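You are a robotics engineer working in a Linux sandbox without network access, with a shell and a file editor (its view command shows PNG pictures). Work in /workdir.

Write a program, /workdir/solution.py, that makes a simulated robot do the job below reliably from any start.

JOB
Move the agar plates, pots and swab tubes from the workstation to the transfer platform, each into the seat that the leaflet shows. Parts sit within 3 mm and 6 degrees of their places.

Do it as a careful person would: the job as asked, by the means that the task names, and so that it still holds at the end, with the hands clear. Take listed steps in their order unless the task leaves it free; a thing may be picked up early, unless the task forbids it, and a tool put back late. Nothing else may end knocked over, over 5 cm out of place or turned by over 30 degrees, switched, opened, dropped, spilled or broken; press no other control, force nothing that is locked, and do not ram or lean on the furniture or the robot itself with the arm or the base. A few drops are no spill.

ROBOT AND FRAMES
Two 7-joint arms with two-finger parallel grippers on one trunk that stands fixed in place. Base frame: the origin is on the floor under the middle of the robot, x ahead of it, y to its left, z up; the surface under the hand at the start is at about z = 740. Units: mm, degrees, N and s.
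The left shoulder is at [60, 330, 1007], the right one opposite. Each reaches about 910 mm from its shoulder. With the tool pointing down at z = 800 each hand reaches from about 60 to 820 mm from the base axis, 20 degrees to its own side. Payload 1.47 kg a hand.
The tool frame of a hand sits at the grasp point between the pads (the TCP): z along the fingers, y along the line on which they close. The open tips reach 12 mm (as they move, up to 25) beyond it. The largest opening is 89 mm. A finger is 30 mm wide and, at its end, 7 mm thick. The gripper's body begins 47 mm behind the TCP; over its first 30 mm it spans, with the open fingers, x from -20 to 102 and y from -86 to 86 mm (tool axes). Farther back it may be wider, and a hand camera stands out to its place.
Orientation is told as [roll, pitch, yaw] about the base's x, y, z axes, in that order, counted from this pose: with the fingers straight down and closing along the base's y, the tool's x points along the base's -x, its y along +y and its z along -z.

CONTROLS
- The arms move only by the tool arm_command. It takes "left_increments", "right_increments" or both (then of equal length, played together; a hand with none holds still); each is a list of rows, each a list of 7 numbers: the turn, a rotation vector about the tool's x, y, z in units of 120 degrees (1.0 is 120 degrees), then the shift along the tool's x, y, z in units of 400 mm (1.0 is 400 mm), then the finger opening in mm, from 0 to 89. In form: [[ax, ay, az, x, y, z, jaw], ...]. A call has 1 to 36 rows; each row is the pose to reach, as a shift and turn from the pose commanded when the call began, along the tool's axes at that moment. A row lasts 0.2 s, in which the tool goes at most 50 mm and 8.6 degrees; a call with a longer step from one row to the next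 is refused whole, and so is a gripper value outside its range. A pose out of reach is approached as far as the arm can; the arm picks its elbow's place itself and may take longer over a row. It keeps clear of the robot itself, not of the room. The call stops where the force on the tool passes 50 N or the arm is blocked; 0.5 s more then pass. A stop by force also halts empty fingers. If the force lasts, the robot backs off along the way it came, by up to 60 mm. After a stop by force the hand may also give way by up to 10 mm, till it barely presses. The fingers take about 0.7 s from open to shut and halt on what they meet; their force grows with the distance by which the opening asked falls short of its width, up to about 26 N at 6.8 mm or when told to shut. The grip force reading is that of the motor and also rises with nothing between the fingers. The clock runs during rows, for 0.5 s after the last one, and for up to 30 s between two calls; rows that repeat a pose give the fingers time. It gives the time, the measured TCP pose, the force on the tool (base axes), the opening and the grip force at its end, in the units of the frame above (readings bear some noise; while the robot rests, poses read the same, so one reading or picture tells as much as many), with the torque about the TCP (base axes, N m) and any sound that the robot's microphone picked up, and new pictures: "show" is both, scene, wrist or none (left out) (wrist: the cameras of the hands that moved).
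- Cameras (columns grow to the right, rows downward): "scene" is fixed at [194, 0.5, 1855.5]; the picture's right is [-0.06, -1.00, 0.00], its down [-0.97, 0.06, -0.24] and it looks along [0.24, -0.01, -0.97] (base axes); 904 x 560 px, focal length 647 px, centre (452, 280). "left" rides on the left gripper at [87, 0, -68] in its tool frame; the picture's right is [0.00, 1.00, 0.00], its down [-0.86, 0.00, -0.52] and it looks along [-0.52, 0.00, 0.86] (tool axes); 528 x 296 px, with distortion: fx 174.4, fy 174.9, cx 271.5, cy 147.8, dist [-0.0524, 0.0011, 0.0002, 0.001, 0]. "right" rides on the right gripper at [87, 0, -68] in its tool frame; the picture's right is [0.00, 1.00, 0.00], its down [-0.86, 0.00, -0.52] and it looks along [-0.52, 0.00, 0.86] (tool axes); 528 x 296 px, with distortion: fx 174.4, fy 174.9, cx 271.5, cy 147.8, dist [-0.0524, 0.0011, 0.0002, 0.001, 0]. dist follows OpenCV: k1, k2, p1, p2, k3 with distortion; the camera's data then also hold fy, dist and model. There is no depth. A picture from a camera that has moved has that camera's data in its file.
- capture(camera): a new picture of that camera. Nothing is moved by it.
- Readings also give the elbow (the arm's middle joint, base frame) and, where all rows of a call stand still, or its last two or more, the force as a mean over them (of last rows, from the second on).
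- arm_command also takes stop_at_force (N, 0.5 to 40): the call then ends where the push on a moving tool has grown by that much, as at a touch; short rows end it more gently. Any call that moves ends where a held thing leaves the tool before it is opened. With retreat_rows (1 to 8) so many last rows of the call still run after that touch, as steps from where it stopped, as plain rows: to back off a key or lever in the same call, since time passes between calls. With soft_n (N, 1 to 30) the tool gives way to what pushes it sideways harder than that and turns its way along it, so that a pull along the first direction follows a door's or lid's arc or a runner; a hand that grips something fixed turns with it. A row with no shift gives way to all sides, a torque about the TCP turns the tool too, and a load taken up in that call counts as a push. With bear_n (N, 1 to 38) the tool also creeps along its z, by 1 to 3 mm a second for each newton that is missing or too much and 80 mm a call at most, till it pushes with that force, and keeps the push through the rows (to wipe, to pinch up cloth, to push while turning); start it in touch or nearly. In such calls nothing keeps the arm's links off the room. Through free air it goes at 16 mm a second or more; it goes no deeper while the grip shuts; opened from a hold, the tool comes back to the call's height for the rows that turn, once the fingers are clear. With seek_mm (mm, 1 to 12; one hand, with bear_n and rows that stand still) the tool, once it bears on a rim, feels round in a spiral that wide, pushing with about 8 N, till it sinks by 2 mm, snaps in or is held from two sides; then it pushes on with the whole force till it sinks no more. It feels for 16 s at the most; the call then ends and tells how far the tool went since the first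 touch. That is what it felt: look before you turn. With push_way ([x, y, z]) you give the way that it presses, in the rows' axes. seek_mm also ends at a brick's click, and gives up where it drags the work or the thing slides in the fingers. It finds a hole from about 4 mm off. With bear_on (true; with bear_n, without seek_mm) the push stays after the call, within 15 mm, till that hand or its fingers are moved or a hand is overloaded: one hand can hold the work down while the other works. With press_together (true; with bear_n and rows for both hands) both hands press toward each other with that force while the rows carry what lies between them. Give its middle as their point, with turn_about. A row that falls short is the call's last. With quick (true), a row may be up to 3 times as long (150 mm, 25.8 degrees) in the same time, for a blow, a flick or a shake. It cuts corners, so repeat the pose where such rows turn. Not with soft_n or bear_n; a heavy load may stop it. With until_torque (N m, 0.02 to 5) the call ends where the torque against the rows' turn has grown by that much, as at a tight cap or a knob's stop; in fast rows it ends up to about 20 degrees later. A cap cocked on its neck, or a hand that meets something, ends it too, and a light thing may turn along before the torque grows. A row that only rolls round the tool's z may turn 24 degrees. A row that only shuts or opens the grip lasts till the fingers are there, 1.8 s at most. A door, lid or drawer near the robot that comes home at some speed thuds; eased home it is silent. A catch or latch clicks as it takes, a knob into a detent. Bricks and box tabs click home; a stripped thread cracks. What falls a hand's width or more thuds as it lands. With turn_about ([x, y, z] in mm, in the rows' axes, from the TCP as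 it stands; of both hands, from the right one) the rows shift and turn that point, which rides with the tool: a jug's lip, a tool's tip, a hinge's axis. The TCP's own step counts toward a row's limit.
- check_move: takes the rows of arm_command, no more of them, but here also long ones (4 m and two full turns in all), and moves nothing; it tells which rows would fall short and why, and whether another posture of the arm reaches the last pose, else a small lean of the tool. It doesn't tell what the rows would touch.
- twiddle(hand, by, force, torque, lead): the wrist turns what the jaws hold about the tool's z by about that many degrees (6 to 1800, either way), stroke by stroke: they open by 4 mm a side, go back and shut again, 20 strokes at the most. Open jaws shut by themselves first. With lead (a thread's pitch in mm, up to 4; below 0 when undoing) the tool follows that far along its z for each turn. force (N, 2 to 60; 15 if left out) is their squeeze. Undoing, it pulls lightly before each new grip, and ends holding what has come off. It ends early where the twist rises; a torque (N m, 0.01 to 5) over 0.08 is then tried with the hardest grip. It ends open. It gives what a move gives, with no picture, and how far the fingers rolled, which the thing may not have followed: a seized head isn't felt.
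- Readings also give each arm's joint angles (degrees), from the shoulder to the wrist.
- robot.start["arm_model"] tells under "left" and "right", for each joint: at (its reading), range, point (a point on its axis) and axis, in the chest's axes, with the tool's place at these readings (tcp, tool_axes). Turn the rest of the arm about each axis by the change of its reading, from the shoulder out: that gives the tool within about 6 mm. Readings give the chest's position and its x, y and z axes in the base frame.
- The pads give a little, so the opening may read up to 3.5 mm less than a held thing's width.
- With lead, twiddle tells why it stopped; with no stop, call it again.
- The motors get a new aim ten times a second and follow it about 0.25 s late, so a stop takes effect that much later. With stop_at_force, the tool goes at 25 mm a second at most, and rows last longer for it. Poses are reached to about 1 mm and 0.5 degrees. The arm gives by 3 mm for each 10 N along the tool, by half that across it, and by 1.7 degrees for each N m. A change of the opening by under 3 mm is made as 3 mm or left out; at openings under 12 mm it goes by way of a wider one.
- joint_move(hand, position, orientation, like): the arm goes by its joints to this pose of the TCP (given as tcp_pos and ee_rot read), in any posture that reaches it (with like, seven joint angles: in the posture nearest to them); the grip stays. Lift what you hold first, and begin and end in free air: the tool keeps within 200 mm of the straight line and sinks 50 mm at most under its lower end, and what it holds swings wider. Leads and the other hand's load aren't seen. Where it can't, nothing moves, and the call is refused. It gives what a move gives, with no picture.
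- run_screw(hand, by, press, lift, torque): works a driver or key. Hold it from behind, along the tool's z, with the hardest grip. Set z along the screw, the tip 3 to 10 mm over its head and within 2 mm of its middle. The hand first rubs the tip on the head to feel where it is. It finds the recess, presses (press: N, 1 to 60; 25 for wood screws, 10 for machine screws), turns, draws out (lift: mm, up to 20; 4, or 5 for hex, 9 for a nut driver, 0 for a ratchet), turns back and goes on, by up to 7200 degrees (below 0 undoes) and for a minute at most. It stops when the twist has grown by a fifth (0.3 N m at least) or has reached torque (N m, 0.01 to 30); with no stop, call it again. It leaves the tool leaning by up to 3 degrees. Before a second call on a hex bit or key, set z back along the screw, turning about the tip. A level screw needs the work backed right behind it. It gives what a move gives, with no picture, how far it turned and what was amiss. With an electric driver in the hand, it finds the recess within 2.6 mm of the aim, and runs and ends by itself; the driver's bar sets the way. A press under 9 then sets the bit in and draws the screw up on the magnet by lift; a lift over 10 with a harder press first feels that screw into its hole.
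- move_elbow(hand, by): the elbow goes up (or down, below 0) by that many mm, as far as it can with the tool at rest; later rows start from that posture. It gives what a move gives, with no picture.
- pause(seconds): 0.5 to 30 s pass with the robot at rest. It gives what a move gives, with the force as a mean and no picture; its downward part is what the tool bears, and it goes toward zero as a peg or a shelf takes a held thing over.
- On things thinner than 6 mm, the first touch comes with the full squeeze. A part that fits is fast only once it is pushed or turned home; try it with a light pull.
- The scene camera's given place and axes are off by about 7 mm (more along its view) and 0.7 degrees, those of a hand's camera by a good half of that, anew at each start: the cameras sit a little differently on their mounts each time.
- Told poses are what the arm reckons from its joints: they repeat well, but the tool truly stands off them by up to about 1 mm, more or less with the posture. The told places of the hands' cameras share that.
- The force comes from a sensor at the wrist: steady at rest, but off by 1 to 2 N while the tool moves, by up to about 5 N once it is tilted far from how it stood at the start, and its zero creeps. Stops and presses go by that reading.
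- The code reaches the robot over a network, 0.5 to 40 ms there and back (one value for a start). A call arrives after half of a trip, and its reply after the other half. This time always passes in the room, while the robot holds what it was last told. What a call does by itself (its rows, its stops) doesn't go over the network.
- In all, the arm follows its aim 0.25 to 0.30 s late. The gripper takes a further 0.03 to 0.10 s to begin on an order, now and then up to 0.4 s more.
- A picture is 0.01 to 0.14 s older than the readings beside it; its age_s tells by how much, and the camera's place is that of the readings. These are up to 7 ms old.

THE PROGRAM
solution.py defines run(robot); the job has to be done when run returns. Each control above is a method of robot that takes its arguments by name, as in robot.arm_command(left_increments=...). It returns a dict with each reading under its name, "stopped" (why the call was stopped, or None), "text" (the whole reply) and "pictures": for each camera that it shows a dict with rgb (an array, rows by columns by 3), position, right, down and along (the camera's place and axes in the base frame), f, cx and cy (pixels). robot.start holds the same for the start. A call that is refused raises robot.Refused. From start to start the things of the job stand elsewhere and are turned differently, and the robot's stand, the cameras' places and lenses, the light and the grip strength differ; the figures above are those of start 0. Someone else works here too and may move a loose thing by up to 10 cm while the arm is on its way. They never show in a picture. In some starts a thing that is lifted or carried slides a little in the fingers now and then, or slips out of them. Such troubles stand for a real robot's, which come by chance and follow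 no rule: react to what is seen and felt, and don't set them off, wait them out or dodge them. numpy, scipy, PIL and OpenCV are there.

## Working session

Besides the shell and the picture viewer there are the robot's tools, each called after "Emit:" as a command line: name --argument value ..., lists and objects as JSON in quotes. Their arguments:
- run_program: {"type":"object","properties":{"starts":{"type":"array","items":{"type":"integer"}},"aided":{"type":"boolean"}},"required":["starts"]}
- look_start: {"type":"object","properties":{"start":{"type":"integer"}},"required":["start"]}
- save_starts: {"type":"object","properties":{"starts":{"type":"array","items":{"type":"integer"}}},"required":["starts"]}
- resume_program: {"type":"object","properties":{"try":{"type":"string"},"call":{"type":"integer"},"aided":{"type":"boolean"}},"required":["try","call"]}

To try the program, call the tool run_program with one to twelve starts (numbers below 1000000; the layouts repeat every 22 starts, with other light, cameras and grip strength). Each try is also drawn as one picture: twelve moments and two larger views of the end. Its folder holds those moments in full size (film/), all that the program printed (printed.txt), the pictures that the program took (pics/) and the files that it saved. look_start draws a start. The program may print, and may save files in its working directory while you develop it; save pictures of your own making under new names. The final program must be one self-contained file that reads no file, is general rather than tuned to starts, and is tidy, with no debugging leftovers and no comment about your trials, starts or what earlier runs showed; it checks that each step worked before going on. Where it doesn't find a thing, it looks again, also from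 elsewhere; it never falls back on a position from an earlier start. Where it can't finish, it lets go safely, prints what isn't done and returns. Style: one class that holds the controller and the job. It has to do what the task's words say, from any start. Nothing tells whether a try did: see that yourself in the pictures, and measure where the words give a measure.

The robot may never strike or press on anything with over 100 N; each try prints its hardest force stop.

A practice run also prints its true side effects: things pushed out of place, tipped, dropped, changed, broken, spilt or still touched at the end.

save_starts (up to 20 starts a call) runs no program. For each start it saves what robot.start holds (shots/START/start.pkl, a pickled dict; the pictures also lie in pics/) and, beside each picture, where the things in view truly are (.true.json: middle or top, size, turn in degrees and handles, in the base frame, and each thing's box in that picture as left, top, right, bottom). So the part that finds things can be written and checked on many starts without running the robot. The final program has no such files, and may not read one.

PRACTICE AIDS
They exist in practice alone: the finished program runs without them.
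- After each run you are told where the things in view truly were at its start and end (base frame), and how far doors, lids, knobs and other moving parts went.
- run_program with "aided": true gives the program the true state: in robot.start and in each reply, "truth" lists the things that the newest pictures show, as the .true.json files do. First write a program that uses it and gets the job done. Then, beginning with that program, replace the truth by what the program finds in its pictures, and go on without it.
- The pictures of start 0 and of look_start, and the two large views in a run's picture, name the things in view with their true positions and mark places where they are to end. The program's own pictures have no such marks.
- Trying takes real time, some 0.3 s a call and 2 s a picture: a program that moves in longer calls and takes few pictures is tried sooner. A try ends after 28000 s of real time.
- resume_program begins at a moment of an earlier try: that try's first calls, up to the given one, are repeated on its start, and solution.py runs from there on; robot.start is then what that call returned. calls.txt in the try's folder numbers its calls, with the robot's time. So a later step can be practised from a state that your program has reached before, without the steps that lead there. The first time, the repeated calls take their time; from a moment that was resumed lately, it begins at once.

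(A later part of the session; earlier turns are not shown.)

```bash
cd /workdir; sed -n 860,1280p src/cell.py
```

```text
                starts[1:] = [self.solve(misfit, starts[-1], prior, spread, scale, 2, 3)]
        outline = self.platform_outline()
        x, agreeing = max((self.align(views, outline, start, prior, spread, (9, 6, 4, 3, 2, 2))
                           for start in starts), key=lambda fit: fit[1])
        shown = sum(self.shown(view, self.project(view, self.placed(x, outline[0]))).sum()
                    for view in views)
        if agreeing < max(0.55 * shown, 400):
            return False
        self.mount[hand] = x[4:]
        if not settled:
            self.platform, self.table = x[:4], x[2]
        for view in views:
            self.prepare(view)
        return True

    def spot_leaflet(self, views):
        """The leaflet's place from the look of its plan, or None."""
        patches = [([(x, y) for x in (66, 108) for y in (-45, -75, -115, -152)], COLOURS["amber"][0]),
                   ([(x, y) for x in (64, 110) for y in (-22, 32, 95, 154)], (0.25, 0.25, 0.25)),
                   ([(x, y) for x in (-30, 30) for y in (-152, -78, 0, 78, 152)], (0.9, 0.9, 0.9)),
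                   ([(x, y) for x in (-70, 145) for y in (-150, -75, 0, 75, 150)], (1.5, 1.5, 1.4))]
        probes = self.on_plan(np.vstack([points for points, _ in patches]))
        pattern = np.vstack([[rgb] * len(points) for points, rgb in patches]).ravel()
        pattern = self.unit(pattern - pattern.mean())
        anchor = self.on_plan(np.mean(TUBE_BLOCK, axis=1))
        guesses = []
        for view in views:
            for blob in self.blobs(view, "amber"):
                centre = self.at_height(view, blob.middle, self.table + anchor[2])[0]
                if blob.valid.all() and self.within(self.platform, centre)[0] > DECK[0][1]:
                    guesses += [np.r_[centre - self.turn("z", yaw) @ anchor, yaw]
                                for yaw in self.platform[3] + np.arange(-30, 31, 2.5)]
        if not guesses:
            return None
        points = np.array([self.placed(guess, probes) for guess in guesses])
        votes = np.zeros(len(guesses))
        for view in views:
            pixels = self.project(view, points)
            seen = self.sample(view.image, pixels).reshape(len(guesses), -1)
            likeness = self.unit(seen - seen.mean(1, keepdims=True)) @ pattern
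            votes += np.maximum(likeness - 0.5, 0) * (self.shown(view, pixels).mean(1) > 0.7)
        if votes.max() < 0.3:
            return None
        return self.fit_leaflet(views, guesses[votes.argmax()])

    def fit_leaflet(self, views, place):
        start = np.r_[place, self.mount[views[0].hand]]
        return self.align(views, self.plan_outline(), start, start, [10, 10, 1, 4] + [0] * 6,
                          (4, 3, 2, 1.5))[0][:4]

    def read_plan(self, views):
        """The parts in loading order, each with its seat, or None if the plan is not legible."""
        parts, platform = [], [self.block(self.platform, spans) for spans in (DECK, TUBE_BLOCK)]
        for kind in KINDS:
            tints = []
            for x, y in kind.seats:
                points = self.placed(self.leaflet,
                                     self.on_plan(RING[::4] * kind.radius * 0.35 + [x, y, 0]))
                readings = []
                for view in views:
                    pixels = self.project(view, points)
                    if (self.shown(view, pixels).all()
                            and not self.hidden(view, points, platform).any()):
                        readings.append((np.linalg.det(np.cov(pixels.T)),
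                                         self.sample(view.image, pixels).mean(0)))
                if not readings:
                    return None
                sizes, colours = zip(*readings)
                tints.append(np.average(colours, axis=0, weights=np.square(sizes)))
            tints = np.array(tints)
            tints = self.unit((tints - tints.mean(0)).ravel())
            matches = []
            for order in permutations(kind.colours):
                palette = np.array([INKS[colour] for colour in order])
                matches.append((self.unit((palette - palette.mean(0)).ravel()) @ tints, order))
            (second, _), (best, order) = sorted(matches)[-2:]
            if best < 0.8 or 1 - second < 1.5 * (1 - best):
                return None
            parts += [Record(name=f"{colour} {kind.name}", kind=kind, colour=colour, seat=seat,
                             foot=None, axis=UP, last=None, sights=[], failures=[],
                             steady=False, seated=False, staged=False, dropped=False, inverted=False)
                      for colour, seat in zip(order[::-1], kind.seats[::-1])]
        return parts

    def spot_swab_box(self, views):
        """A solid round the large pink print of the box of swabs, if there is one."""
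        height, best = self.table + SWAB_BOX_HEIGHT, None
        for view in views:
            outlines = [self.at_height(view, blob.outline, height)
                        for blob in self.blobs(view, "pink")]
            outlines = [o for o in outlines if 90 < np.ptp(o, axis=0).max() < 260]
            if outlines:
                points = np.vstack(outlines)
                span = np.linalg.norm(points.mean(0) - view.place)
                if best is None or span < best[0]:
                    best = span, points
        if best is None:
            return None
        low, high = best[1].min(0), best[1].max(0)
        spans = [(low[0], max(high[0], low[0] + 110)), (low[1] - 5, high[1] + 5), (self.table, height)]
        return self.block(np.zeros(4), spans)

    # ---------------------------------------------------------------- finding the parts

    @staticmethod
    def middle(kind):
        """How far the middle of the mark is from the foot."""
        return (kind.mark[1] + kind.mark[2]) / 2

    @staticmethod
    def marks(part):
        """The coloured cylinders by which a part is recognised."""
        return [(part.colour, part.kind.mark)] + ([part.kind.filling] if part.kind.filling else [])

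    def patches(self, view, part):
        blobs = self.blobs(view, part.colour, part.kind is PLATE and part.dropped)
        return [blob for blob in blobs if blob.whole > 0.5]

    @staticmethod
    def scale(view, points):
        """Pixels to the mm at points."""
        place, axes = view.camera
        return view.lens[0, 0] / np.maximum((points - place) @ axes[:, 2], 1)

    def support(self, points):
        """The height of what lies under points."""
        heights = np.full(np.shape(points)[:-1], self.table)
        fixtures = [(self.rack, MAT)] if self.rack is not None else []
        fixtures += [(self.platform, spans) for spans in (DECK, PLATE_ROW, POT_BLOCK, TUBE_BLOCK)]
        for place, spans in fixtures:
            local, (low, high) = self.within(place, points)[..., :2], np.transpose(spans)
            heights[((local > low[:2]) & (local < high[:2])).all(-1)] = place[2] + high[2]
        for kind in KINDS:
            gaps = np.linalg.norm(local[..., None, :] - np.array(kind.seats), axis=-1).min(-1)
            heights[gaps < kind.bore] = self.table + FLOOR
        return heights

    def pale(self, view, part, foot):
        """Whether a plate that has been dropped looks as its underside does."""
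        if part.kind is not PLATE or not part.dropped:
            return False
        disc = np.vstack([foot + 12 * UP + RING * radius for radius in (6, 12, 18)])
        colours = self.sample(view.image, self.project(view, disc))
        return np.percentile(self.saturation(colours), 90) < PALE[part.colour]

    def trace(self, view, colour, mark, foot, axis, reach, solids):
        """Edges near the outline of a coloured cylinder, and the share of it that the view shows."""
        points = self.cylinder(foot, axis, mark[0], mark[1:])
        hull = cv2.convexHull(self.project(view, points).astype(np.float32), returnPoints=False)
        rim, tangents = self.polygon(points[hull.ravel()], mark[0] / 4)
        pixels, normals = self.across(view, rim, tangents)
        glare = self.sample(view.image, pixels - 2 * normals).min(1) > 1.4
        shown = self.shown(view, pixels + 3 * normals) & ~glare & ~self.hidden(view, rim, solids)
        reach = np.clip(reach * self.scale(view, foot + axis * mark[1]), 1.5, 25)
        good, found, normals = self.edges(view, pixels, normals, reach, colour)
        return Record(view=view, points=rim[good & shown], found=found[shown[good]], reach=reach,
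                      normals=normals[shown[good]], count=len(rim), shown=shown.mean())

    def fit(self, part, views, foot, axis, spread, reach):
        """The pose within reach of this one whose outlines agree best with the views.

        The spread tells how far the mark may shift along x, y and z, swing sideways and tip. For
        each mark and view the result also tells which shares of the outline are shown and agree.
        """
        hinge = self.unit(np.cross(UP, axis) + [0, 1e-6, 0])
        hinges, middle = np.array([np.cross(axis, hinge), hinge]), self.middle(part.kind)
        centre, marks = foot + axis * middle, self.marks(part)[:2 if spread[3] else 1]
        solids = self.obstacles(but=[part.name])[1:]

        def moved(x, points, undo=False):
            turn = Rotation.from_rotvec(x[3:] @ hinges, degrees=True).as_matrix()
            return (points - centre - x[:3]) @ turn + centre if undo else (
                (points - centre) @ turn.T + centre + x[:3])

        def gaps(x, trace):
            pixels = self.project(trace.view, moved(x, trace.points))
            return ((pixels - trace.found) * trace.normals).sum(1) / max(1, trace.reach / 3)

        x, pose = np.zeros(5), (foot, axis)
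        for span in (reach, reach / 2, 1):
            traces = [self.trace(view, *mark, *pose, span, solids) for mark in marks for view in views]
            for trace in traces:
                trace.points = moved(x, trace.points, undo=True)
            x = self.solve(lambda trial: np.concatenate([gaps(trial, trace) for trace in traces]),
                           x, np.zeros(5), spread, 0.8, 1.2, 3)
            pose = moved(x, foot), self.unit(moved(x, centre) - moved(x, foot))
        shown, agreed = np.transpose([(trace.shown, np.exp(-gaps(x, trace) ** 2 / 2).sum() / trace.count)
                                      for trace in traces]).reshape(2, len(marks), -1)
        return Record(foot=pose[0], axis=pose[1], views=views, shown=shown, agreed=agreed,
                      quality=agreed.sum(1) / np.maximum(shown.sum(1), 0.6))

    def spots(self, part, views):
        """Free places where the sight lines to patches of the part's colour and size meet."""
        blobs = [blob for view in views for blob in self.patches(view, part)]
        if len(blobs) < 2:
            return []
        radius = part.kind.mark[0]
        eyes = np.array([blob.view.camera[0] for blob in blobs])
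        rays = np.vstack([self.rays(blob.view, blob.middle) for blob in blobs])
        a, b = np.nonzero(np.triu(rays @ rays.T < 0.98))
        normal = np.cross(rays[a], rays[b])
        along = (np.cross(eyes[b] - eyes[a], rays[b]) * normal).sum(1) / (normal ** 2).sum(1)
        skew = ((eyes[b] - eyes[a]) * self.unit(normal)).sum(1)
        points = eyes[a] + rays[a] * along[:, None] + self.unit(normal) * skew[:, None] / 2
        low, high = np.transpose([*BENCH, (self.table, self.table + 150)])
        points = points[(np.abs(skew) < radius) & ((points > low) & (points < high)).all(1)]
        ground = self.support(points[:, None] + 25 * RING[::4]).max(1)
        points = points[points[:, 2] < ground + part.kind.height + 12]
        for solid in self.obstacles(but=[other.name for other in self.parts if not other.seated]):
            points = points[self.distance(solid, points) > 1]
        hits = np.zeros((len(views), len(points)))
        for blob, eye, ray in zip(blobs, eyes, rays):
            size = radius * self.scale(blob.view, points)
            miss = np.linalg.norm(np.cross(points - eye, ray), axis=1) / (0.5 * radius + 2)
            hit = (1 - miss ** 2) * (blob.area > 0.6 * size ** 2) * (blob.area < 11 * size ** 2)
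            row = hits[[view is blob.view for view in views].index(True)]
            row[:] = np.maximum(row, hit)
        usual = np.array([self.middle(part.kind), part.kind.radius])
        rise = points[:, 2] - self.support(points)
        votes = 0.4 * (np.abs(rise[:, None] - usual).min(1) < 7)
        for view, row in zip(views, hits if len(points) else ()):
            weight = np.minimum(radius * self.scale(view, points) / 8, 1) ** 2
            votes += weight * (row - 0.3 * self.shown(view, self.project(view, points)))
        spots = []
        for i in np.argsort(-votes):
            if (hits[:, i] > 0).sum() > 1 and all(np.linalg.norm(points[i] - spot) > 2 * radius
                                                  for spot in spots):
                spots.append(points[i])
        return spots[:8]

    def directions(self, part, views, centre):
        """The likeliest axes of a part whose mark is round this point."""
        kind = part.kind
        axes = SPHERE[SPHERE[:, 2] > -0.01] if kind is PLATE else SPHERE
        feet = centre - axes * self.middle(kind)
        side = self.unit(np.cross(UP, axes))
        rings = RING[::4, :2] @ np.stack([side, np.cross(axes, side)], axis=1)
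        scores = np.where(feet[:, 2] - kind.bore * np.hypot(*axes.T[:2]) > self.table - 9, 0, -np.inf)
        for view, (colour, (radius, low, high)) in product(views, self.marks(part)):
            for height in np.linspace(low, high, 7)[1::2]:
                pixels = self.project(view, (feet + axes * height)[:, None] + 0.75 * radius * rings)
                seen = self.sample(self.tint(view, colour), pixels) * self.shown(view, pixels)
                scores += np.minimum(seen, 0.1).mean(1)
        best = []
        while len(best) < 3 and scores.max() > 0:
            best.append(axes[scores.argmax()])
            scores[axes @ best[-1] > 0.85] = -np.inf
        return best

    def nearest_views(self, part, views, centre):
        solids = self.obstacles(but=[part.name])[1:]
        points = centre + 0.6 * part.kind.mark[0] * RING[::8]
        views = [view for view in views if self.shown(view, self.project(view, points)).all()
                 and not self.hidden(view, points, solids).any()]
        return sorted(views, key=lambda view: np.linalg.norm(view.place - centre))[:5]

    def find(self, part, views):
        """The pose of the part that several of the views agree on, or None."""
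        kind, best = part.kind, None
        solids = self.obstacles(but=[part.name])
        for centre in self.spots(part, views):
            near = self.nearest_views(part, views, centre)
            for axis in [UP] + self.directions(part, near, centre) if len(near) > 1 else ():
                found = self.fit(part, near, centre - axis * self.middle(kind), axis,
                                 (9, 9, 9, 12, 12), 0.25 * kind.radius + 3)
                ends = self.cylinder(found.foot, found.axis, kind.bore, (0, kind.height))
                resting = min(self.distance(solid, ends).min() for solid in solids) < 11
                upright = found.axis[2] > 0.96
                found.merit = (found.agreed - 0.35 * found.shown).sum() + 0.5 * upright
                if (resting and found.quality[0] > 0.6 and (upright or found.quality[-1] > 0.3)
                        and (found.agreed[0] > 0.45).sum() > 1
                        and (best is None or found.merit > best.merit)):
                    best = found
            if best and best.quality.min() > 0.5 and best.agreed[0].sum() > 3.5:
                break
        return best

    def adopt(self, part, found):
        """Take a finding as the part's pose; one that nearly rests on a level is put exactly so."""
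        kind, foot, axis, views = part.kind, found.foot, found.axis, found.views
        centre = foot + axis * self.middle(kind)
        if axis[2] > 0.7:
            level = float(self.support(centre))
            inner, rim, outer = (self.support(centre + RING * reach)
                                 for reach in (5, kind.bore - 1.5, kind.sprawl))
            even = inner.min() == level == rim.max() or kind is TUBE
            doubt = 20 if kind is TUBE else 10 if outer.max() == level else 5
            flat = np.r_[centre[:2], level], UP, (9, 9, 0, 0, 0)
            foot[2] = max(foot[2], min(level, outer.min()))
        else:
            way = self.unit(self.unit(axis * [1, 1, 0]) + np.tan(np.radians(kind.slope)) * UP)
            levels = self.support(np.linspace(foot, centre + axis * 7, 6))
            even, doubt = np.ptp(levels) == 0 and kind is not PLATE, 10
            flat = (np.r_[centre[:2], levels[0] + kind.radius] - way * self.middle(kind), way,
                    (9, 9, 0, 9, 0))
        part.steady = False
        if even:
            rest = self.fit(part, views, *flat, 3)
            near = self.angle(rest.axis, axis) < doubt and abs(rest.foot[2] - foot[2]) < 4
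            if rest.agreed.sum() > (0.75 if near else 0.97) * found.agreed[:len(rest.agreed)].sum():
                foot, axis, part.steady = rest.foot, rest.axis, True
        part.foot, part.axis, part.last, part.sights = foot, axis, foot, views
        part.inverted = axis[2] > 0.7 and all(self.pale(view, part, foot) for view in views)

    def lose(self, part, place):
        part.foot, part.axis, part.last, part.seated, part.sights = None, UP, place, False, []

    def confirm(self, view, part, foot, axis):
        """The part's exact pose if its outline is seen within a few mm of this one, else None."""
        found = self.fit(part, [view], foot, axis, (4, 4, 0, 6 * (axis[2] < 0.7), 0), 5)
        return found if found.quality[0] > 0.62 else None

    def in_seat(self, view, part):
        found = self.confirm(view, part, self.seat(part), UP)
        limit = 2.8 if part.kind is PLATE else 4
        return found is not None and np.linalg.norm(found.foot - self.seat(part)) < limit

    def sits(self, view, part):
        """Whether the view shows the part in its seat; if so, it counts as seated."""
        if not self.in_seat(view, part) or self.pale(view, part, self.seat(part)):
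            return False
        part.foot, part.axis, part.steady, part.seated = self.seat(part), UP, True, True
        return True

    def shifted(self, view, part):
        """The pose of a standing part that has been pushed aside, if the view shows it clearly."""
        kind, middle, options = part.kind, self.middle(part.kind), []
        for blob in self.patches(view, part):
            centre = self.at_height(view, blob.middle, self.table + 3 + middle)[0]
            level = float(self.support(centre))
            foot = self.at_height(view, blob.middle, level + middle)[0] - middle * UP
            if (np.linalg.norm(foot - part.foot) < 170 and level < self.table + FLOOR
                    and 1 < blob.area / (kind.mark[0] * self.scale(view, centre)) ** 2 < 11):
                options.append(self.fit(part, [view], foot, UP, (9, 9, 1.5, 4, 4), 8))
        options = [found for found in options if found.quality[0] > 0.72]
        return max(options, key=lambda found: found.agreed.sum(), default=None)

    def follow(self, view, part):
        """Measure a part anew where it was, or else nearby. Tells whether it was seen."""
        found = self.confirm(view, part, part.foot, part.axis) if part.steady else None
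        if found:
            part.foot, part.axis, part.last = found.foot, found.axis, found.foot
            part.inverted &= self.pale(view, part, found.foot)
            return True
        found = self.fit(part, [view] + part.sights[:4], part.foot, part.axis, (4, 4, 2, 6, 6), 4)
        if found.agreed[0, 0] < 0.5 * max(found.shown[0, 0], 0.5):
            found = self.shifted(view, part) if part.axis[2] > 0.7 else None
        if found:
            self.adopt(part, found)
        return bool(found)

    def follow_others(self, view, target):
        """Notice standing parts near the camera that have been moved. Tells whether any was."""
        moved = False
        for part in self.parts:
            if (part is target or part.foot is None or part.seated or part.axis[2] < 0.7
                    or part.kind is TUBE or np.linalg.norm(part.foot - view.place) > 350):
                continue
            there = self.fit(part, [view], part.foot, part.axis, (4, 4, 0, 0, 0), 5)
            if there.shown[0, 0] > 0.6 and there.quality[0] < 0.4:
                found = self.shifted(view, part)
                if found:
                    self.adopt(part, found)
                    moved = True
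        return moved

    def spot_rack(self, views):
        """The rack's place from the tubes that stand in it and the edges of its mat, or None."""
        feet = [part.foot for part in self.parts
                if part.kind is TUBE and part.foot is not None and part.axis[2] > 0.9]
        if not feet:
            return None
        curves = [self.polygon([(x0, y0, z), (x0, y1, z), (x1, y1, z), (x1, y0, z)], 8)
                  for (x0, x1), (y0, y1), (_, z) in (MAT, RACK)]
        outline = [np.vstack(column) for column in zip(*curves)]
        middle = np.median(feet, axis=0)
        fits = []
        for shift in (0, -0.5, 0.5, -1, 1) if len(feet) < len(TUBE.seats) else (0,):
            start = np.r_[middle[0], middle[1] + shift * RACK_PITCH, self.table, self.platform[3],
                          self.mount[views[0].hand]]
            fits.append(self.align(views, outline, start, start, [6, 6, 0, 4] + [0] * 6, (4, 3, 2)))
        return max(fits, key=lambda fit: fit[1])[0][:4]

    # ---------------------------------------------------------------- survey

    def bench_lookouts(self, hand, second=False):
        side = 1 if hand == "left" else -1
        stops = ([(380, 380, 0, 270), (620, 380, 15, 235), (800, 200, 25, 180), (640, 20, 10, 120),
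                  (380, 60, 0, 90)] if not second else
                 [(330, 220, 0, 40), (560, 200, 0, 50), (760, 400, 20, 140), (880, 80, 35, 200),
                  (500, 500, 0, 300)])
        return [(np.array([x, y * side, self.table]), 230, lean, heading)
                for x, y, lean, heading in stops]

    def find_platform(self):
        for hand, y in product(HANDS, (-230, -30, -380, 200)):
            view = self.look_at(hand, np.array([570, y, self.table]), 270, -15, 330)
            self.platform = self.spot_platform(view) if view else None
            if self.platform is not None:
                self.seater = min(HANDS, key=lambda h: np.linalg.norm(
                    (self.arms[h].shoulder - self.platform[:3])[:2]))
                return
        raise Setback("the transfer platform was not found")

    def study_platform(self, hand):
        """Calibrate the hand's camera on views from all round the platform."""
        stops = [(10, 0, 190, 0, 320), (30, -70, 130, 0, 270), (10, 0, 200, 15, 180),
                 (30, 70, 130, 0, 90), (10, 0, 150, 0, 40)]
        for extra in (0, 50):
            views = self.looks(hand, [
                (self.placed(self.platform, (x, y, FLOOR)), distance + extra, lean, heading)
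                for x, y, distance, lean, heading in stops])
            if len(views) > 2 and self.calibrate(hand, views, settled=hand != self.seater):
                return views
            stops.reverse()
        raise Setback(f"the {hand} camera could not measure the platform")

    def read_leaflet(self, views):
        hand = self.seater
        for y in (-150, 0, 150, None):
            self.leaflet = self.spot_leaflet(views)
```

```bash
cd /workdir; sed -n 1280,1700p src/cell.py
```

```text
            self.leaflet = self.spot_leaflet(views)
            if self.leaflet is not None or y is None:
                break
            views += self.looks(hand, [(self.placed(self.platform, (70, y, FLOOR)), 140, 0, 320)])
        if self.leaflet is None:
            raise Setback("the leaflet was not found")
        close = []
        for y, distance, heading in ((-130, 55, 270), (60, 55, 80), (-160, 70, 300), (0, 70, 50)):
            target = self.placed(self.leaflet, self.on_plan((-70, y, 0)) - [45, 0, 0])
            target[2] = self.table + TUBE_BLOCK[2][1]
            close += self.looks(hand, [(target, distance, 0, heading)])
            if close:
                self.leaflet = self.fit_leaflet(close, self.leaflet)
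                parts = self.read_plan(views + close)
                if parts:
                    return parts
        raise Setback("the leaflet could not be read")

    def collect(self, parts, views):
        for part in reversed(parts):
            found = self.find(part, views)
            if found:
                self.adopt(part, found)

    def survey(self):
        self.find_platform()
        views = self.study_platform(self.seater)
        self.parts = self.read_leaflet(views)
        other = self.other(self.seater)
        views += self.looks(self.seater, self.bench_lookouts(self.seater)[3:])
        views += self.study_platform(other)
        for second in (False, True):
            views += self.looks(other, self.bench_lookouts(other, second))
            self.swab_box = self.spot_swab_box(views)
            self.collect([part for part in self.parts if part.kind is TUBE], views)
            self.rack = self.spot_rack([view for view in views if view.hand == other])
            self.collect(self.parts, views)
            if all(part.foot is not None for part in self.parts):
                break
        self.overview = views

    def search(self, part):
        """Look for a part round the place where it last was, then all over the bench."""
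        lookouts = []
        if part.last is not None:
            hand = min(HANDS, key=lambda h: np.linalg.norm(self.arms[h].shoulder - part.last))
            target = np.r_[part.last[:2], self.table]
            lookouts += [(hand, (target, 210, lean, heading))
                         for lean, heading in ((15, 180), (0, 280), (0, 80), (0, 325))]
        for second, hand in product((False, True), HANDS):
            lookouts += [(hand, where) for where in self.bench_lookouts(hand, second)]
        views = []
        for hand, where in lookouts:
            views += self.looks(hand, [where])
            if views and self.sits(views[-1], part):
                return
            found = self.find(part, views)
            if found:
                centre = found.foot + found.axis * self.middle(part.kind)
                hand = min(HANDS, key=lambda h: np.linalg.norm(self.arms[h].shoulder - centre))
                views += self.looks(hand, [(centre, 110, lean, heading)
                                           for lean, heading in ((0, 300), (15, 180), (0, 60))])
                found = self.find(part, views)
            if found:
                self.adopt(part, found)
                return
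        raise Setback(f"the {part.name} was not found")

    # ---------------------------------------------------------------- planning

    def hold(self, hand, part, lean, grip, rim):
        """How a part sits in the hand at this lean to its axis, with the tips above a rim."""
        (height, width), lying = grip, part.axis[2] < 0.7 and part.kind is not PLATE
        tip = self.fingertip(width)
        axis = self.turn("y", -lean) @ -UP
        slant = np.radians(lean - 90 * np.sign(lean) * lying)
        sink = width / 2 - 2 if lying else height - rim
        contact = (tip - 12) * UP
        if 12 * np.cos(slant) + 15 * abs(np.sin(slant)) > sink:
            side = -1 if slant < 0 else 1
            back = min(15, 0.35 * sink / max(abs(np.tan(slant)), 1e-6))
            contact = ([-15 * side, 0, tip]
                       + self.turn("y", -np.degrees(slant)) @ [side * back, 0, -sink])
        return Record(hand=hand, part=part, style=(hand, lean, grip), height=height, width=width,
                      frame=self.attitude(lean, 0), axis=axis, foot=contact - height * axis)

    def hold_by_ends(self, hand, part, side, offset):
        """How a lying part sits in the hand with a finger on each end, off their middles."""
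        width, frame = part.kind.height, self.turn("x", 90 * side) @ TOOL_DOWN
        contact = np.array([offset, 0, self.fingertip(width) - min(part.kind.bore - 2.5, 12)])
        return Record(hand=hand, part=part, style=(hand, side, offset), height=width / 2, width=width,
                      frame=frame, axis=UP @ frame, foot=contact - width / 2 * UP @ frame)

    def stance(self, load, foot, axis, spin):
        """The tool's pose that has the load in the given pose, spun about its axis."""
        axes = self.frame_along(axis) @ self.turn("z", spin) @ load.frame
        return foot - axes @ load.foot, axes

    def best_stance(self, load, foot, axis, solids, plays, shunned=()):
        """The best spin and finger play for a hand that comes straight down, or None."""
        for play in plays:
            best = self.best_spin(load, foot, axis, solids, play, shunned)
            if best:
                return best
        return None

    def best_spin(self, load, foot, axis, solids, play, shunned):
        hand, width = load.hand, load.width
        spins = np.degrees(np.arctan2(axis[1], axis[0])) + np.arange(0, 360, 10)
        places, axes = map(np.array, zip(*(self.stance(load, foot, axis, spin) for spin in spins)))
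        arm = self.posture(hand, places, axes)
        roll = np.abs(arm.joints[:, 6])
        ease = (np.minimum(arm.slack, 30) / 10 - arm.twist / 25 - np.maximum(arm.flex - 105, 0) / 8
                - np.maximum(roll - 120, 0) / 12 - np.maximum(290 - arm.span, 0) / 15)
        for spin in shunned:
            ease -= 4 * (np.abs((spins - spin + 180) % 360 - 180) < 35)
        shut, wide = self.hand_balls(width), self.hand_balls(min(width + play, WIDE_OPEN))
        balls = np.vstack([shut[0], wide[0]]), np.r_[shut[1], wide[1]]
        best = None
        upright = (np.abs(axes[:, 2, 1]) < 0.4) & (axes[:, 2, 2] < 0)
        for i in sorted(np.flatnonzero(arm.ok & upright), key=lambda i: -ease[i]):
            if best and ease[i] + 8 <= best.merit:
                break
            if self.clearance(hand, places[[i]], axes[[i]], balls, solids, 2) < 0.8:
                continue
            column = places[i] + np.outer([6, 20, 45, 90], UP)
            gap = self.clearance(hand, column, axes[[i] * 4], balls, solids, 8)
            if gap > 3 and (best is None or ease[i] + gap > best.merit):
                best = Record(merit=ease[i] + gap, spin=spins[i], play=play, place=places[i],
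                              axes=axes[i])
        return best

    def seat(self, part):
        return self.placed(self.platform, (*part.seat, FLOOR))

    def bare(self, spot):
        """Whether the survey showed plain table round a spot."""
        points = np.vstack([spot + RING * radius for radius in (15, 30, 45, 60)])
        for view in self.overview:
            pixels = self.project(view, points)
            if self.shown(view, pixels).all() and np.linalg.norm(view.place - spot) < 520:
                colours = self.sample(view.image, pixels)
                if np.abs(colours / np.median(colours, axis=0) - 1).max() < 0.3:
                    return True
        return False

    def staging_spots(self, part):
        """Free spots on the table in reach of both arms, the roomiest first."""
        solids = self.obstacles(but=[part.name])[1:]
        spots = np.array([(x, y, self.table) for x, y in STAGING])
        room = np.min([self.distance(solid, spots + 3 * UP) for solid in solids], axis=0)
        merit = np.minimum(room, 110) - 0.1 * np.linalg.norm(spots[:, :2] - [450, -30], axis=1)
        return [spots[i] for i in np.argsort(-merit) if room[i] > 55 and self.bare(spots[i])][:3]

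    def beds(self, part, spots):
        """Poses of the part lying on these spots, turned so that the seating arm can take it."""
        for spot, swing in product(spots, (60, 100, -100, -60)):
            axis = self.turn("yz", [90, self.bearing(self.seater, spot) + swing]) @ UP
            yield spot + part.kind.radius * UP - axis * part.kind.height / 2, axis

    def moves(self, part, stage):
        """The moves to consider for a part, best first, each as a hold and the goal's pose."""
        kind, lying, spots = part.kind, part.axis[2] < 0.7, self.staging_spots(part)
        leans = (60, 68) if lying else (0, 15, 25, 35, 45, 55, 62)
        rim = 4 if part.steady and self.support(part.foot) < self.table + FLOOR - 1 else 6
        ready = kind is TUBE or (part.steady and not part.inverted and not lying)
        direct = [(self.hold(self.seater, part, lean, kind.grips[0], 6), self.seat(part), UP)
                  for lean in leans if ready and not stage]
        gentle = sum(lean <= kind.lean or lying for lean in leans)
        yield from direct[:gentle]
        if part.inverted and part.steady and not stage:
            for hand, spot, azimuth in product(HANDS, spots, range(0, 360, 45)):
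                yield (self.hold(hand, part, leans[-1], kind.grips[0], rim),
                       spot + FLIP_HEIGHT * UP, self.turn("yz", [FLIP, azimuth]) @ UP)
        if kind is not TUBE and (stage or not ready or not part.staged):
            for lean, hand, spot in product(leans, HANDS, spots):
                yield self.hold(hand, part, lean, kind.grips[0], rim), spot, UP
        yield from direct[gentle:]
        if lying or (kind is TUBE and not part.steady):
            holds = [self.hold(hand, part, lean, grip, rim) for lean, grip, hand in product(
                (90, -90, 115, -65, 65, -115, 135, -45, 45), kind.grips, HANDS)]
            holds += [self.hold_by_ends(hand, part, side, offset)
                      for offset, hand, side in product((0, 9, -9), HANDS, (1, -1)) if lying]
            for load, bed in product(holds, self.beds(part, spots[:2])):
                yield load, *bed

    def plan(self, part, stage=False):
        """The easiest move that takes the part to its seat or nearer to it, or None."""
        picks = {}
        for load, foot, axis in self.moves(part, stage):
            hand, key = load.hand, (load.style, *load.foot)
            solids = self.obstacles([part.name], self.parking(self.other(hand)))
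            if key not in picks:
                shunned = [spin for style, place, spin in part.failures
                           if style == load.style and np.linalg.norm(place - part.foot) < 15]
                picks[key] = len(shunned) < 2 and self.best_stance(
                    load, part.foot, part.axis, solids, (18, 9), shunned)
            pick = picks[key]
            put = pick and self.best_stance(load, foot, axis, solids, (8,))
            if put and self.route(hand, self.polar(hand, pick.place + 36 * UP, pick.axes),
                                  self.polar(hand, put.place + 45 * UP, put.axes),
                                  self.hand_balls(load.width, load), solids, True):
                return Record(load=load, pick=pick, foot=foot, axis=axis,
                              seats=np.array_equal(foot, self.seat(part)))
        return None

    # ---------------------------------------------------------------- picking and placing

    def sight(self, hand, part):
        """Look at the part that is to be taken. Tells whether the plan for it still holds."""
        foot, axis, rest = part.foot, part.axis, (part.steady, part.inverted)
        view = self.look(hand)
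        if not self.follow(view, part):
            self.lose(part, foot)
            raise Setback(f"the {part.name} is not where it was")
        return (not self.follow_others(view, part) and (part.steady, part.inverted) == rest
                and np.linalg.norm(part.foot - foot) < 8 and self.angle(part.axis, axis) < 15)

    def grasp_pose(self, load, axes):
        """The pose for taking the part as it now lies, with the tool's axes nearest to these."""
        part = load.part
        spun = self.frame_along(part.axis).T @ axes @ load.frame.T
        spin = np.degrees(np.arctan2(spun[1, 0] - spun[0, 1], spun[0, 0] + spun[1, 1]))
        return self.stance(load, part.foot, part.axis, spin)

    def pick(self, load, stance):
        """Take the part. Tells whether it was taken, which it is not if things have moved."""
        hand, part, width, axes = load.hand, load.part, load.width, stance.axes
        self.travel(hand, stance.place + 85 * UP, axes, min(width + stance.play, WIDE_OPEN))
        for height in (36, 0):
            if not self.sight(hand, part):
                return False
            place, axes = self.grasp_pose(load, axes)
            if self.lower(hand, place + height * UP, axes):
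                self.slide(hand, np.r_[self.pose(hand)[0][:2], place[2] + 85])
                raise Setback(f"the fingers met something beside the {part.name}")
        self.set_jaw(hand, 0)
        if abs(self.state[hand + "_width"] - width + 1) > 3.5:
            self.set_jaw(hand, width + stance.play)
            self.slide(hand, place + 85 * UP, step=15)
            raise Setback(f"the fingers did not close on the {part.name}")
        place, axes = self.pose(hand)
        contact = (part.foot + part.axis * load.height - place) @ axes * [1, 0, 1]
        load.foot = contact - load.axis * load.height
        self.load, part.seated = load, False
        self.slide(hand, place + 36 * UP, step=12)
        return True

    def insert(self, place, axes, depth):
        """Lower the load to a pose in a bore of this depth. Tells whether it went in.

        A hand that stops short has met the rim, unless the load has slid in the fingers.
        """
        hand, part = self.load.hand, self.load.part
        press = dict(bear_n=5, push_way=(-UP @ axes).tolist())

        def short():
            return self.pose(hand)[0][2] - place[2]

        def entered():
            return short() < max(1.8, depth - 4) or self.in_seat(self.look(hand), part)

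        for spiral in (5, 8, 12):
            if not self.lower(hand, place - 7 * UP, axes):
                return False
            if short() < 1.8 or not depth:
                return short() < 20
            if entered():
                self.slide(hand, self.pose(hand)[0], settle=8, **press)
                return True
            self.slide(hand, self.pose(hand)[0], seek_mm=spiral, **press)
            if entered():
                return True
            self.slide(hand, self.pose(hand)[0] + 10 * UP, step=10)
        return False

    def put(self, foot, axis):
        """Carry the load to a pose, lower it there by feel and let go.

        A plate that is being turned over is let go just above the table, past its tipping point.
        """
        load = self.load
        hand, part = load.hand, load.part
        solids = self.obstacles(other_hand=self.parking(self.other(hand)))
        stance = self.best_stance(load, foot, axis, solids, (14, 8))
        if stance is None:
            raise Setback(f"there is no room to set the {part.name} down")
        in_bore = np.array_equal(foot, self.seat(part)) or (
            part.kind is TUBE and axis[2] > 0.7 and foot[2] > self.table + 1)
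        depth = part.kind.depth if in_bore else 0
        place, axes = stance.place, stance.axes
        self.travel(hand, place + (depth + 24) * UP, axes)
        if axis[2] < -0.2:
            self.lower(hand, place, axes)
            self.release(stance.play)
            part.dropped = True
            return
        if not self.insert(place, axes, depth):
            raise Setback(f"the {part.name} did not go down where it should")
        self.release(stance.play)
        part.foot, part.axis, part.steady = foot, axis, True

    def release(self, play):
        load, self.load = self.load, None
        place = self.pose(load.hand)[0]
        self.lose(load.part, place)
        self.set_jaw(load.hand, load.width + play)
        self.slide(load.hand, place + 45 * UP, step=15, settle=1)

    def put_back(self):
        """Free the hand after a setback: set the load aside, back or else down where it is."""
        hand, part = self.load.hand, self.load.part
        spots, back = self.staging_spots(part), [(part.foot, part.axis)]
        if part.kind is not TUBE:
            poses = [(spot, UP) for spot in spots] + back
        else:
            racked = part.steady and part.axis[2] > 0.7
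            poses = (back if racked else []) + list(self.beds(part, spots)) + back
        for foot, axis in poses:
            if self.load:
                self.attempt(self.put, foot, axis)
        if self.load:
            place, axes = self.pose(hand)
            self.attempt(self.lower, hand, np.r_[place[:2], self.table], axes)
        if self.load:
            self.attempt(self.release, 12)

    # ---------------------------------------------------------------- the job

    @staticmethod
    def attempt(step, *arguments):
        try:
            step(*arguments)
        except Setback as setback:
            print(f"Setback: {setback}.")

    def plan_around(self, part):
        """A move that takes a neighbour out of the part's way, or None."""
        loose = [other for other in self.parts if other is not part and other.foot is not None
                 and not other.seated and np.linalg.norm(other.foot - part.foot) < 200]
        loose.sort(key=lambda other: np.linalg.norm(other.foot - part.foot))
        return next(filter(None, (self.plan(other, stage=True) for other in loose)), None)

    def advance(self, part):
        """Make one move that brings the part to its seat or nearer to it."""
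        if part.foot is None:
            self.search(part)
            if part.seated:
                return
        move = self.plan(part) or self.plan_around(part)
        if move is None:
            self.lose(part, part.foot)
            raise Setback(f"no way to take the {part.name} was found")
        hand, part = move.load.hand, move.load.part
        start = part.foot
        try:
            if not self.pick(move.load, move.pick):
                return
            self.put(move.foot, move.axis)
        except Setback:
            part.failures.append((move.load.style, start, move.pick.spin))
            if not (self.load or part.steady or part.foot is None):
                self.lose(part, start)
            raise
        part.staged = not move.seats
        if part.foot is not None:
            view = self.look(hand)
            if not (self.sits(view, part) if move.seats else self.follow(view, part)):
                self.lose(part, move.foot)

    def load_part(self, part):
        for _ in range(MOVES_PER_PART):
            if not part.seated:
                self.attempt(self.advance, part)
            if self.load:
                self.put_back()

    def inspect(self):
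        """Look over the platform; a seated part that is no longer seen in its seat is lost."""
        doubtful = [part for part in self.parts if part.seated]
        for x, y, lean, heading in ((20, 0, 0, 325), (40, -80, 0, 270), (40, 80, 0, 90),
                                    (20, 0, 15, 180), (40, -80, 0, 90)):
            if doubtful:
                target = self.placed(self.platform, (x, y, FLOOR))
                for view in self.looks(self.seater, [(target, 150, lean, heading)]):
                    doubtful = [part for part in doubtful if not self.sits(view, part)]
        for part in doubtful:
            self.lose(part, part.foot)

    def run(self):
        try:
            self.survey()
            for _ in range(ROUNDS):
                for part in self.parts:
                    self.load_part(part)
                self.inspect()
                if all(part.seated for part in self.parts):
                    break
        except Setback as setback:
            print(f"Stopped: {setback}.")
        for hand in HANDS:
            self.attempt(self.park, hand)
        missing = [part.name for part in self.parts if not part.seated]
        if missing or not self.parts:
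            print("Not done: not in their seats are " + (", ".join(missing) or "all parts") + ".")
        else:
            print("Done: all parts are in their seats.")


def run(robot):
    Loader(robot).run()
```

```bash
cd /workdir; ls dev; ls runs | tail -32; cat dev/wrap.sh; cat dev/devrun.py; cat dev/exp3.py; cat dev/cfg.json; cat dev/rep.sh; cat dev/ed.py
```

```text
__pycache__
base.py
can.py
cell_v1.py
cell_v2.py
cfg.json
col.pkl
col.py
col2.py
colstat.py
cov2.py
cover.py
dbg.py
devrun.py
dls.py
ed.py
ev1.py
exp1.py
exp2.py
exp3.py
exp4.py
fitpart.py
fitplat.py
fk.py
kin.py
leaf.pkl
leaf.py
mont.py
off.py
pale.pkl
rep.sh
sh.py
t1.py
t10.py
t11.py
t12.py
t13.py
t14.py
t15.py
t16.py
t17.py
t18.py
t19.py
t2.py
t3.py
t4.py
t5.py
t6.py
t7.py
t8.py
t9.py
truth.py
vis.py
wrap.sh
020_start60
020_start61
020_start62
020_start63
020_start64
020_start65
021_start58
021_start62
021_start65
021_start66
021_start67
021_start68
021_start69
021_start70
021_start71
021_start72
021_start73
021_start74
022_start58
022_start66
022_start68
022_start69
022_start72
022_start73
023_start25
023_start27
023_start3
023_start47
023_start49
023_start5
023_start69
023_start71
#!/bin/bash
printf "import sys\nsys.path.insert(0,'/workdir/src'); sys.path.insert(0,'/workdir/dev')\nfrom $1 import run\n" > /workdir/solution.py
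import sys,time,pickle,traceback,numpy as np
import cell
np.set_printoptions(suppress=True,linewidth=200)
from cell import *
CAP=1300
class Proxy:
    def __init__(s,r,log): s.r=r; s.start=r.start; s.Refused=r.Refused; s.log=log; s.n=0; s.truth={}; s.pic=None; s.caps=0
    def __getattr__(s,name):
        f=getattr(s.r,name)
        def g(**k):
            s.n+=1
            if s.n==CAP: raise RuntimeError('call cap')
            try: o=f(**k)
            except s.Refused as e:
                s.log(f'REFUSED {name} {str(e)[:300]}'); raise
            for t in o.get('truth') or []: s.truth[t['name']]=t
            if name=='capture':
                s.caps+=1
                if s.truth and not o.get('truth'): s.log('no truth',s.caps,list(o.keys())[-4:])
            if name=='capture': s.pic=o['pictures'][k['camera']]
            if o.get('stopped') and 'stop_at_force' not in k and 'sank' not in o['stopped']: s.log(f'STOPPED {name} {o["stopped"]}')
            return o
        return g
def tname(p): return p.name if p.kind is PLATE else f'{p.colour}-capped {p.kind.name}'
class Dev(Loader):
    swiv=0; elb=999; jm=0
    def __init__(s,robot):
        s.f=open('dev.txt','w'); s.shots=[]; s.t0=time.process_time()
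        super().__init__(Proxy(robot,s.log))
    def log(s,*a):
        print(f'[{s.robot.n} {s.state["clock"]:.0f}s cpu{time.process_time()-s.t0:.0f}]',*a,file=s.f,flush=True)
    def look(s,hand):
        v=super().look(hand); v.n=len(s.shots)
        s.shots.append(dict(h=hand,pic=s.robot.pic,st={k:x for k,x in s.state.items() if k not in('pictures','truth','text','arm_model')},truth=dict(s.robot.truth),load=s.load and (s.load.part.name,s.load.foot,s.load.axis),call=s.robot.n))
        return v
    def err(s,p,foot=None,axis=None):
        t=s.robot.truth.get(tname(p))
        if foot is None: foot,axis=p.foot,p.axis
        if foot is None: return f'{p.name}: MISSING'
        c=foot+axis*p.kind.height/2
        if not t: return f'{p.name}: {c.round(1)} tilt {s.angle(axis,UP):.0f}'
        return f'{p.name}: err {(c-t["centre"]).round(1)} tilt {s.angle(axis,UP):.0f}/{t["tilt"]} {"steady" if p.steady else "ASKEW"}{" INV" if p.inverted else ""} n{len(p.sights)}'
    def reach(s,hand,place,axes,width=None):
        try: super().reach(hand,place,axes,width)
        except Setback as e:
            if 'slipped' not in str(e): s.log('REACH FAIL',hand,s.polar(hand,place,axes).round(),s.polar_now(hand).round(),np.round(s.state[hand+'_joint angles']),e)
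            raise
    def command(s,control,**a):
        l=s.load
        try:
            super().command(control,**a)
            for h in HANDS:
                s.swiv=max(s.swiv,abs(s.state[h+'_joint angles'][2]))
            if s.platform is not None: s.elb=min(s.elb,s.state['right_elbow'][1]-s.platform[1])
        except Setback as e:
            if l and not s.load: s.log('SLIP',l.part.name,'from',np.round(s.p0),'at',s.pose(l.hand)[0].round(),'t %.1f'%(s.state['clock']-s.t1),s.state['stopped'] and s.state['stopped'][:16])
            raise
    def set_jaw(s,hand,width):
        super().set_jaw(hand,width); s.p0=s.pose(hand)[0]; s.t1=s.state['clock']
    def straighten(s,hand):
        q=np.round(s.state[hand+'_joint angles']); n=s.robot.n; t=s.state['clock']; p=s.pose(hand)[0]; super().straighten(hand)
        if s.robot.n>n: s.jm+=1; s.log('   straighten',hand,q,np.round(s.state[hand+'_joint angles']),'t %.1f'%(s.state['clock']-t),(s.pose(hand)[0]-p).round(),'LOADED' if s.load and s.load.hand==hand else '')
    def calibrate(s,hand,views,settled):
        ok=super().calibrate(hand,views,settled); s.log('calib',hand,len(views),ok,s.platform.round(1),s.mount[hand].round(2),s.agree); return ok
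    def align(s,views,*a):
        x,n=super().align(views,*a); s.agree=n/len(views); return x,n
    def read_plan(s,views):
        p=super().read_plan(views); s.log('plan',len(views),p and [q.colour for q in p]); return p
    def save(s):
        st={k:v for k,v in s.robot.start.items()}
        pickle.dump(dict(start=st,shots=s.shots,mount=s.mount,platform=s.platform,leaflet=s.leaflet,rack=s.rack,swab_box=s.swab_box),open('log.pkl','wb'))
    def survey(s):
        super().survey()
        s.log('leaflet',s.leaflet.round(1),'rack',s.rack is not None and s.rack.round(1),'box',s.swab_box and (s.swab_box.centre.round(),s.swab_box.half.round()))
        for p in s.parts: s.log('  ',s.err(p))
    def plan(s,part,*a,**k):
        m=super().plan(part,*a,**k)
        s.log('PLAN',part.name,part.foot.round(),m and (m.load.style,'spin %.0f merit %.1f play %d'%(m.pick.spin,m.pick.merit,m.pick.play),'seat' if m.seats else m.foot.round())); return m
    def sight(s,hand,part):
        try: r=super().sight(hand,part)
        finally: s.log('  sight',len(s.shots)-1,s.err(part))
        return r
    def rel(s,tag):
        l=s.load
        if not s.robot.truth: return
        s.robot.capture(camera=l.hand); t=s.robot.truth[tname(l.part)]; p,R=s.pose(l.hand)
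        d=(np.array(t['centre'])-p)@R-(l.foot+l.axis*l.part.kind.height/2)
        s.log('  ',tag,'rel(tool)',d.round(1),'tilt',t['tilt'],'SLID' if np.linalg.norm(d)>2.5 or t['tilt']>2 else '')
    def insert(s,place,axes,depth):
        s.rel('over'); n=s.robot.n; r=super().insert(place,axes,depth)
        s.log('   insert',r,(s.pose(s.load.hand)[0]-place).round(1),'calls',s.robot.n-n); return r
    def slide(s,hand,place,*a,**k):
        if 'bear_n' in k: s.log('   SEEK' if 'seek_mm' in k else '   PRESS')
        return super().slide(hand,place,*a,**k)
    def sits(s,view,part):
        r=super().sits(view,part)
        if not r and sys._getframe(1).f_code.co_name=='advance': s.log('   NOT SITTING',view.n,part.name)
        return r
    def follow_others(s,view,target):
        old=[p.foot for p in s.parts]; r=super().follow_others(view,target)
        for p,o in zip(s.parts,old):
            if p.foot is not o: s.log('   OTHER MOVED',view.n,o.round(),s.err(p))
        return r
    def search(s,part):
        try: super().search(part)
        finally: s.log('  SEARCHED',len(s.shots)-1,s.err(part),s.robot.truth.get(tname(part),{}).get('centre'))
    def inspect(s):
        super().inspect(); s.log('inspect',[p.name for p in s.parts if not p.seated])
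    def advance(s,part):
        try: super().advance(part)
        except Setback as e: s.log('SETBACK',e); raise
    def attempt(s,step,*a):
        try: step(*a)
        except Setback as e:
            if step!=s.advance: s.log('SETBACK2',e)
    def result(s):
        s.robot.capture(camera='scene'); out=[]
        for p in s.parts:
            t=s.robot.truth.get(tname(p))
            if t:
                e=np.array(t['centre'])-s.seat(p)-UP*p.kind.height/2
                out.append(f"{p.colour[:3]}{e.round().astype(int).tolist()}t{t['tilt']}"+('' if p.seated else '!'))
        s.log('RESULT',' '.join(out)); s.log('STATS swivel %.0f elbow %.0f jm %d'%(s.swiv,s.elb,s.jm))
def run(robot):
    d=Dev(robot)
    try:
        d.run(); d.result()
    except Exception: d.log(traceback.format_exc()[-600:])
    d.save()
from devrun import *
import json,os
CFG=json.load(open('/workdir/dev/cfg.json'))
class X(Dev):
    rng=np.random.default_rng(); armed=None
    def reach(s,hand,place,axes,width=None):
        l=s.load; s.armed=None
        if l and l.hand==hand and getattr(l.part,'forced',0)<CFG.get('n',1) and s.rng.random()<CFG['p'][KINDS.index(l.part.kind)]: s.armed=l
        try: super().reach(hand,place,axes,width)
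        finally: s.armed=None
    def play(s,hand,places,axes,settle=0,**o):
        l=s.armed
        if l and len(places)>4 and s.rng.random()<0.45:
            k=int(s.rng.integers(2,min(len(places),35))); l.part.forced=getattr(l.part,'forced',0)+1
            rows=s.rows(hand,s.pose(hand),places[:k+1],axes[:k+1])
            for r in rows[-3:]: r[6]=l.width+7
            s.state=s.robot.arm_command(**{hand+'_increments':rows}); s.jaw[hand]=l.width+7
            s.load=None; l.part.dropped=True; s.lose(l.part,s.pose(hand)[0]); s.armed=None
            s.log('FORCED DROP',l.part.name,k,len(places),places[k].round())
            raise Setback('dropped')
        return super().play(hand,places,axes,settle,**o)
    def load_part(s,p):
        if p.colour in CFG.get('invert',[]) and p.kind is PLATE and not p.dropped:
            for _ in range(4):
                p.inverted=True; s.pale=lambda *a: True
                for _ in range(3):
                    s.attempt(s.advance,p)
                    if s.load: s.put_back()
                    if p.foot is None: break
                del s.pale; s.attempt(s.search,p)
                if s.robot.truth[tname(p)]['tilt']>90: break
        super().load_part(p)
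    def attempt(s,step,*a):
        try: step(*a)
        except Setback as e:
            if step!=s.advance: s.log('SETBACK2',e)
def run(robot):
    d=X(robot)
    try: d.run(); d.result()
    except Exception: d.log(traceback.format_exc())
    d.save()
{"p":[0.35,0.55,0.7],"n":1,"invert":[]}
#!/bin/bash
# usage: rep.sh NNN
for d in /workdir/runs/$1_*; do echo "== $(basename $d)"; grep -E "FORCED|SLIP|STATS|no truth|INV|SETBACK|SLID|SEEK|PRESS|NOT SIT|OTHER|SEARCHED|STOPPED|REFUSED|FAIL|MISSING|RESULT|Error|File|None|False|inspect \['" $d/dev.txt | sed 's/ cpu[0-9]*//' | cut -c1-${2:-190} | head -${3:-30}; done
class Ed:
    def __init__(s,f='/workdir/src/cell.py'): s.f=f; s.s=open(f).read()
    def rep(s,a,b):
        assert s.s.count(a)==1,(s.s.count(a),a)
        s.s=s.s.replace(a,b)
    def between(s,a,b,new):
        assert s.s.count(a)==1,(s.s.count(a),a)
        i=s.s.index(a); j=s.s.index(b,i)
        s.s=s.s[:i]+new+s.s[j:]
    def done(s): open(s.f,'w').write(s.s); compile(s.s,s.f,'exec')
```

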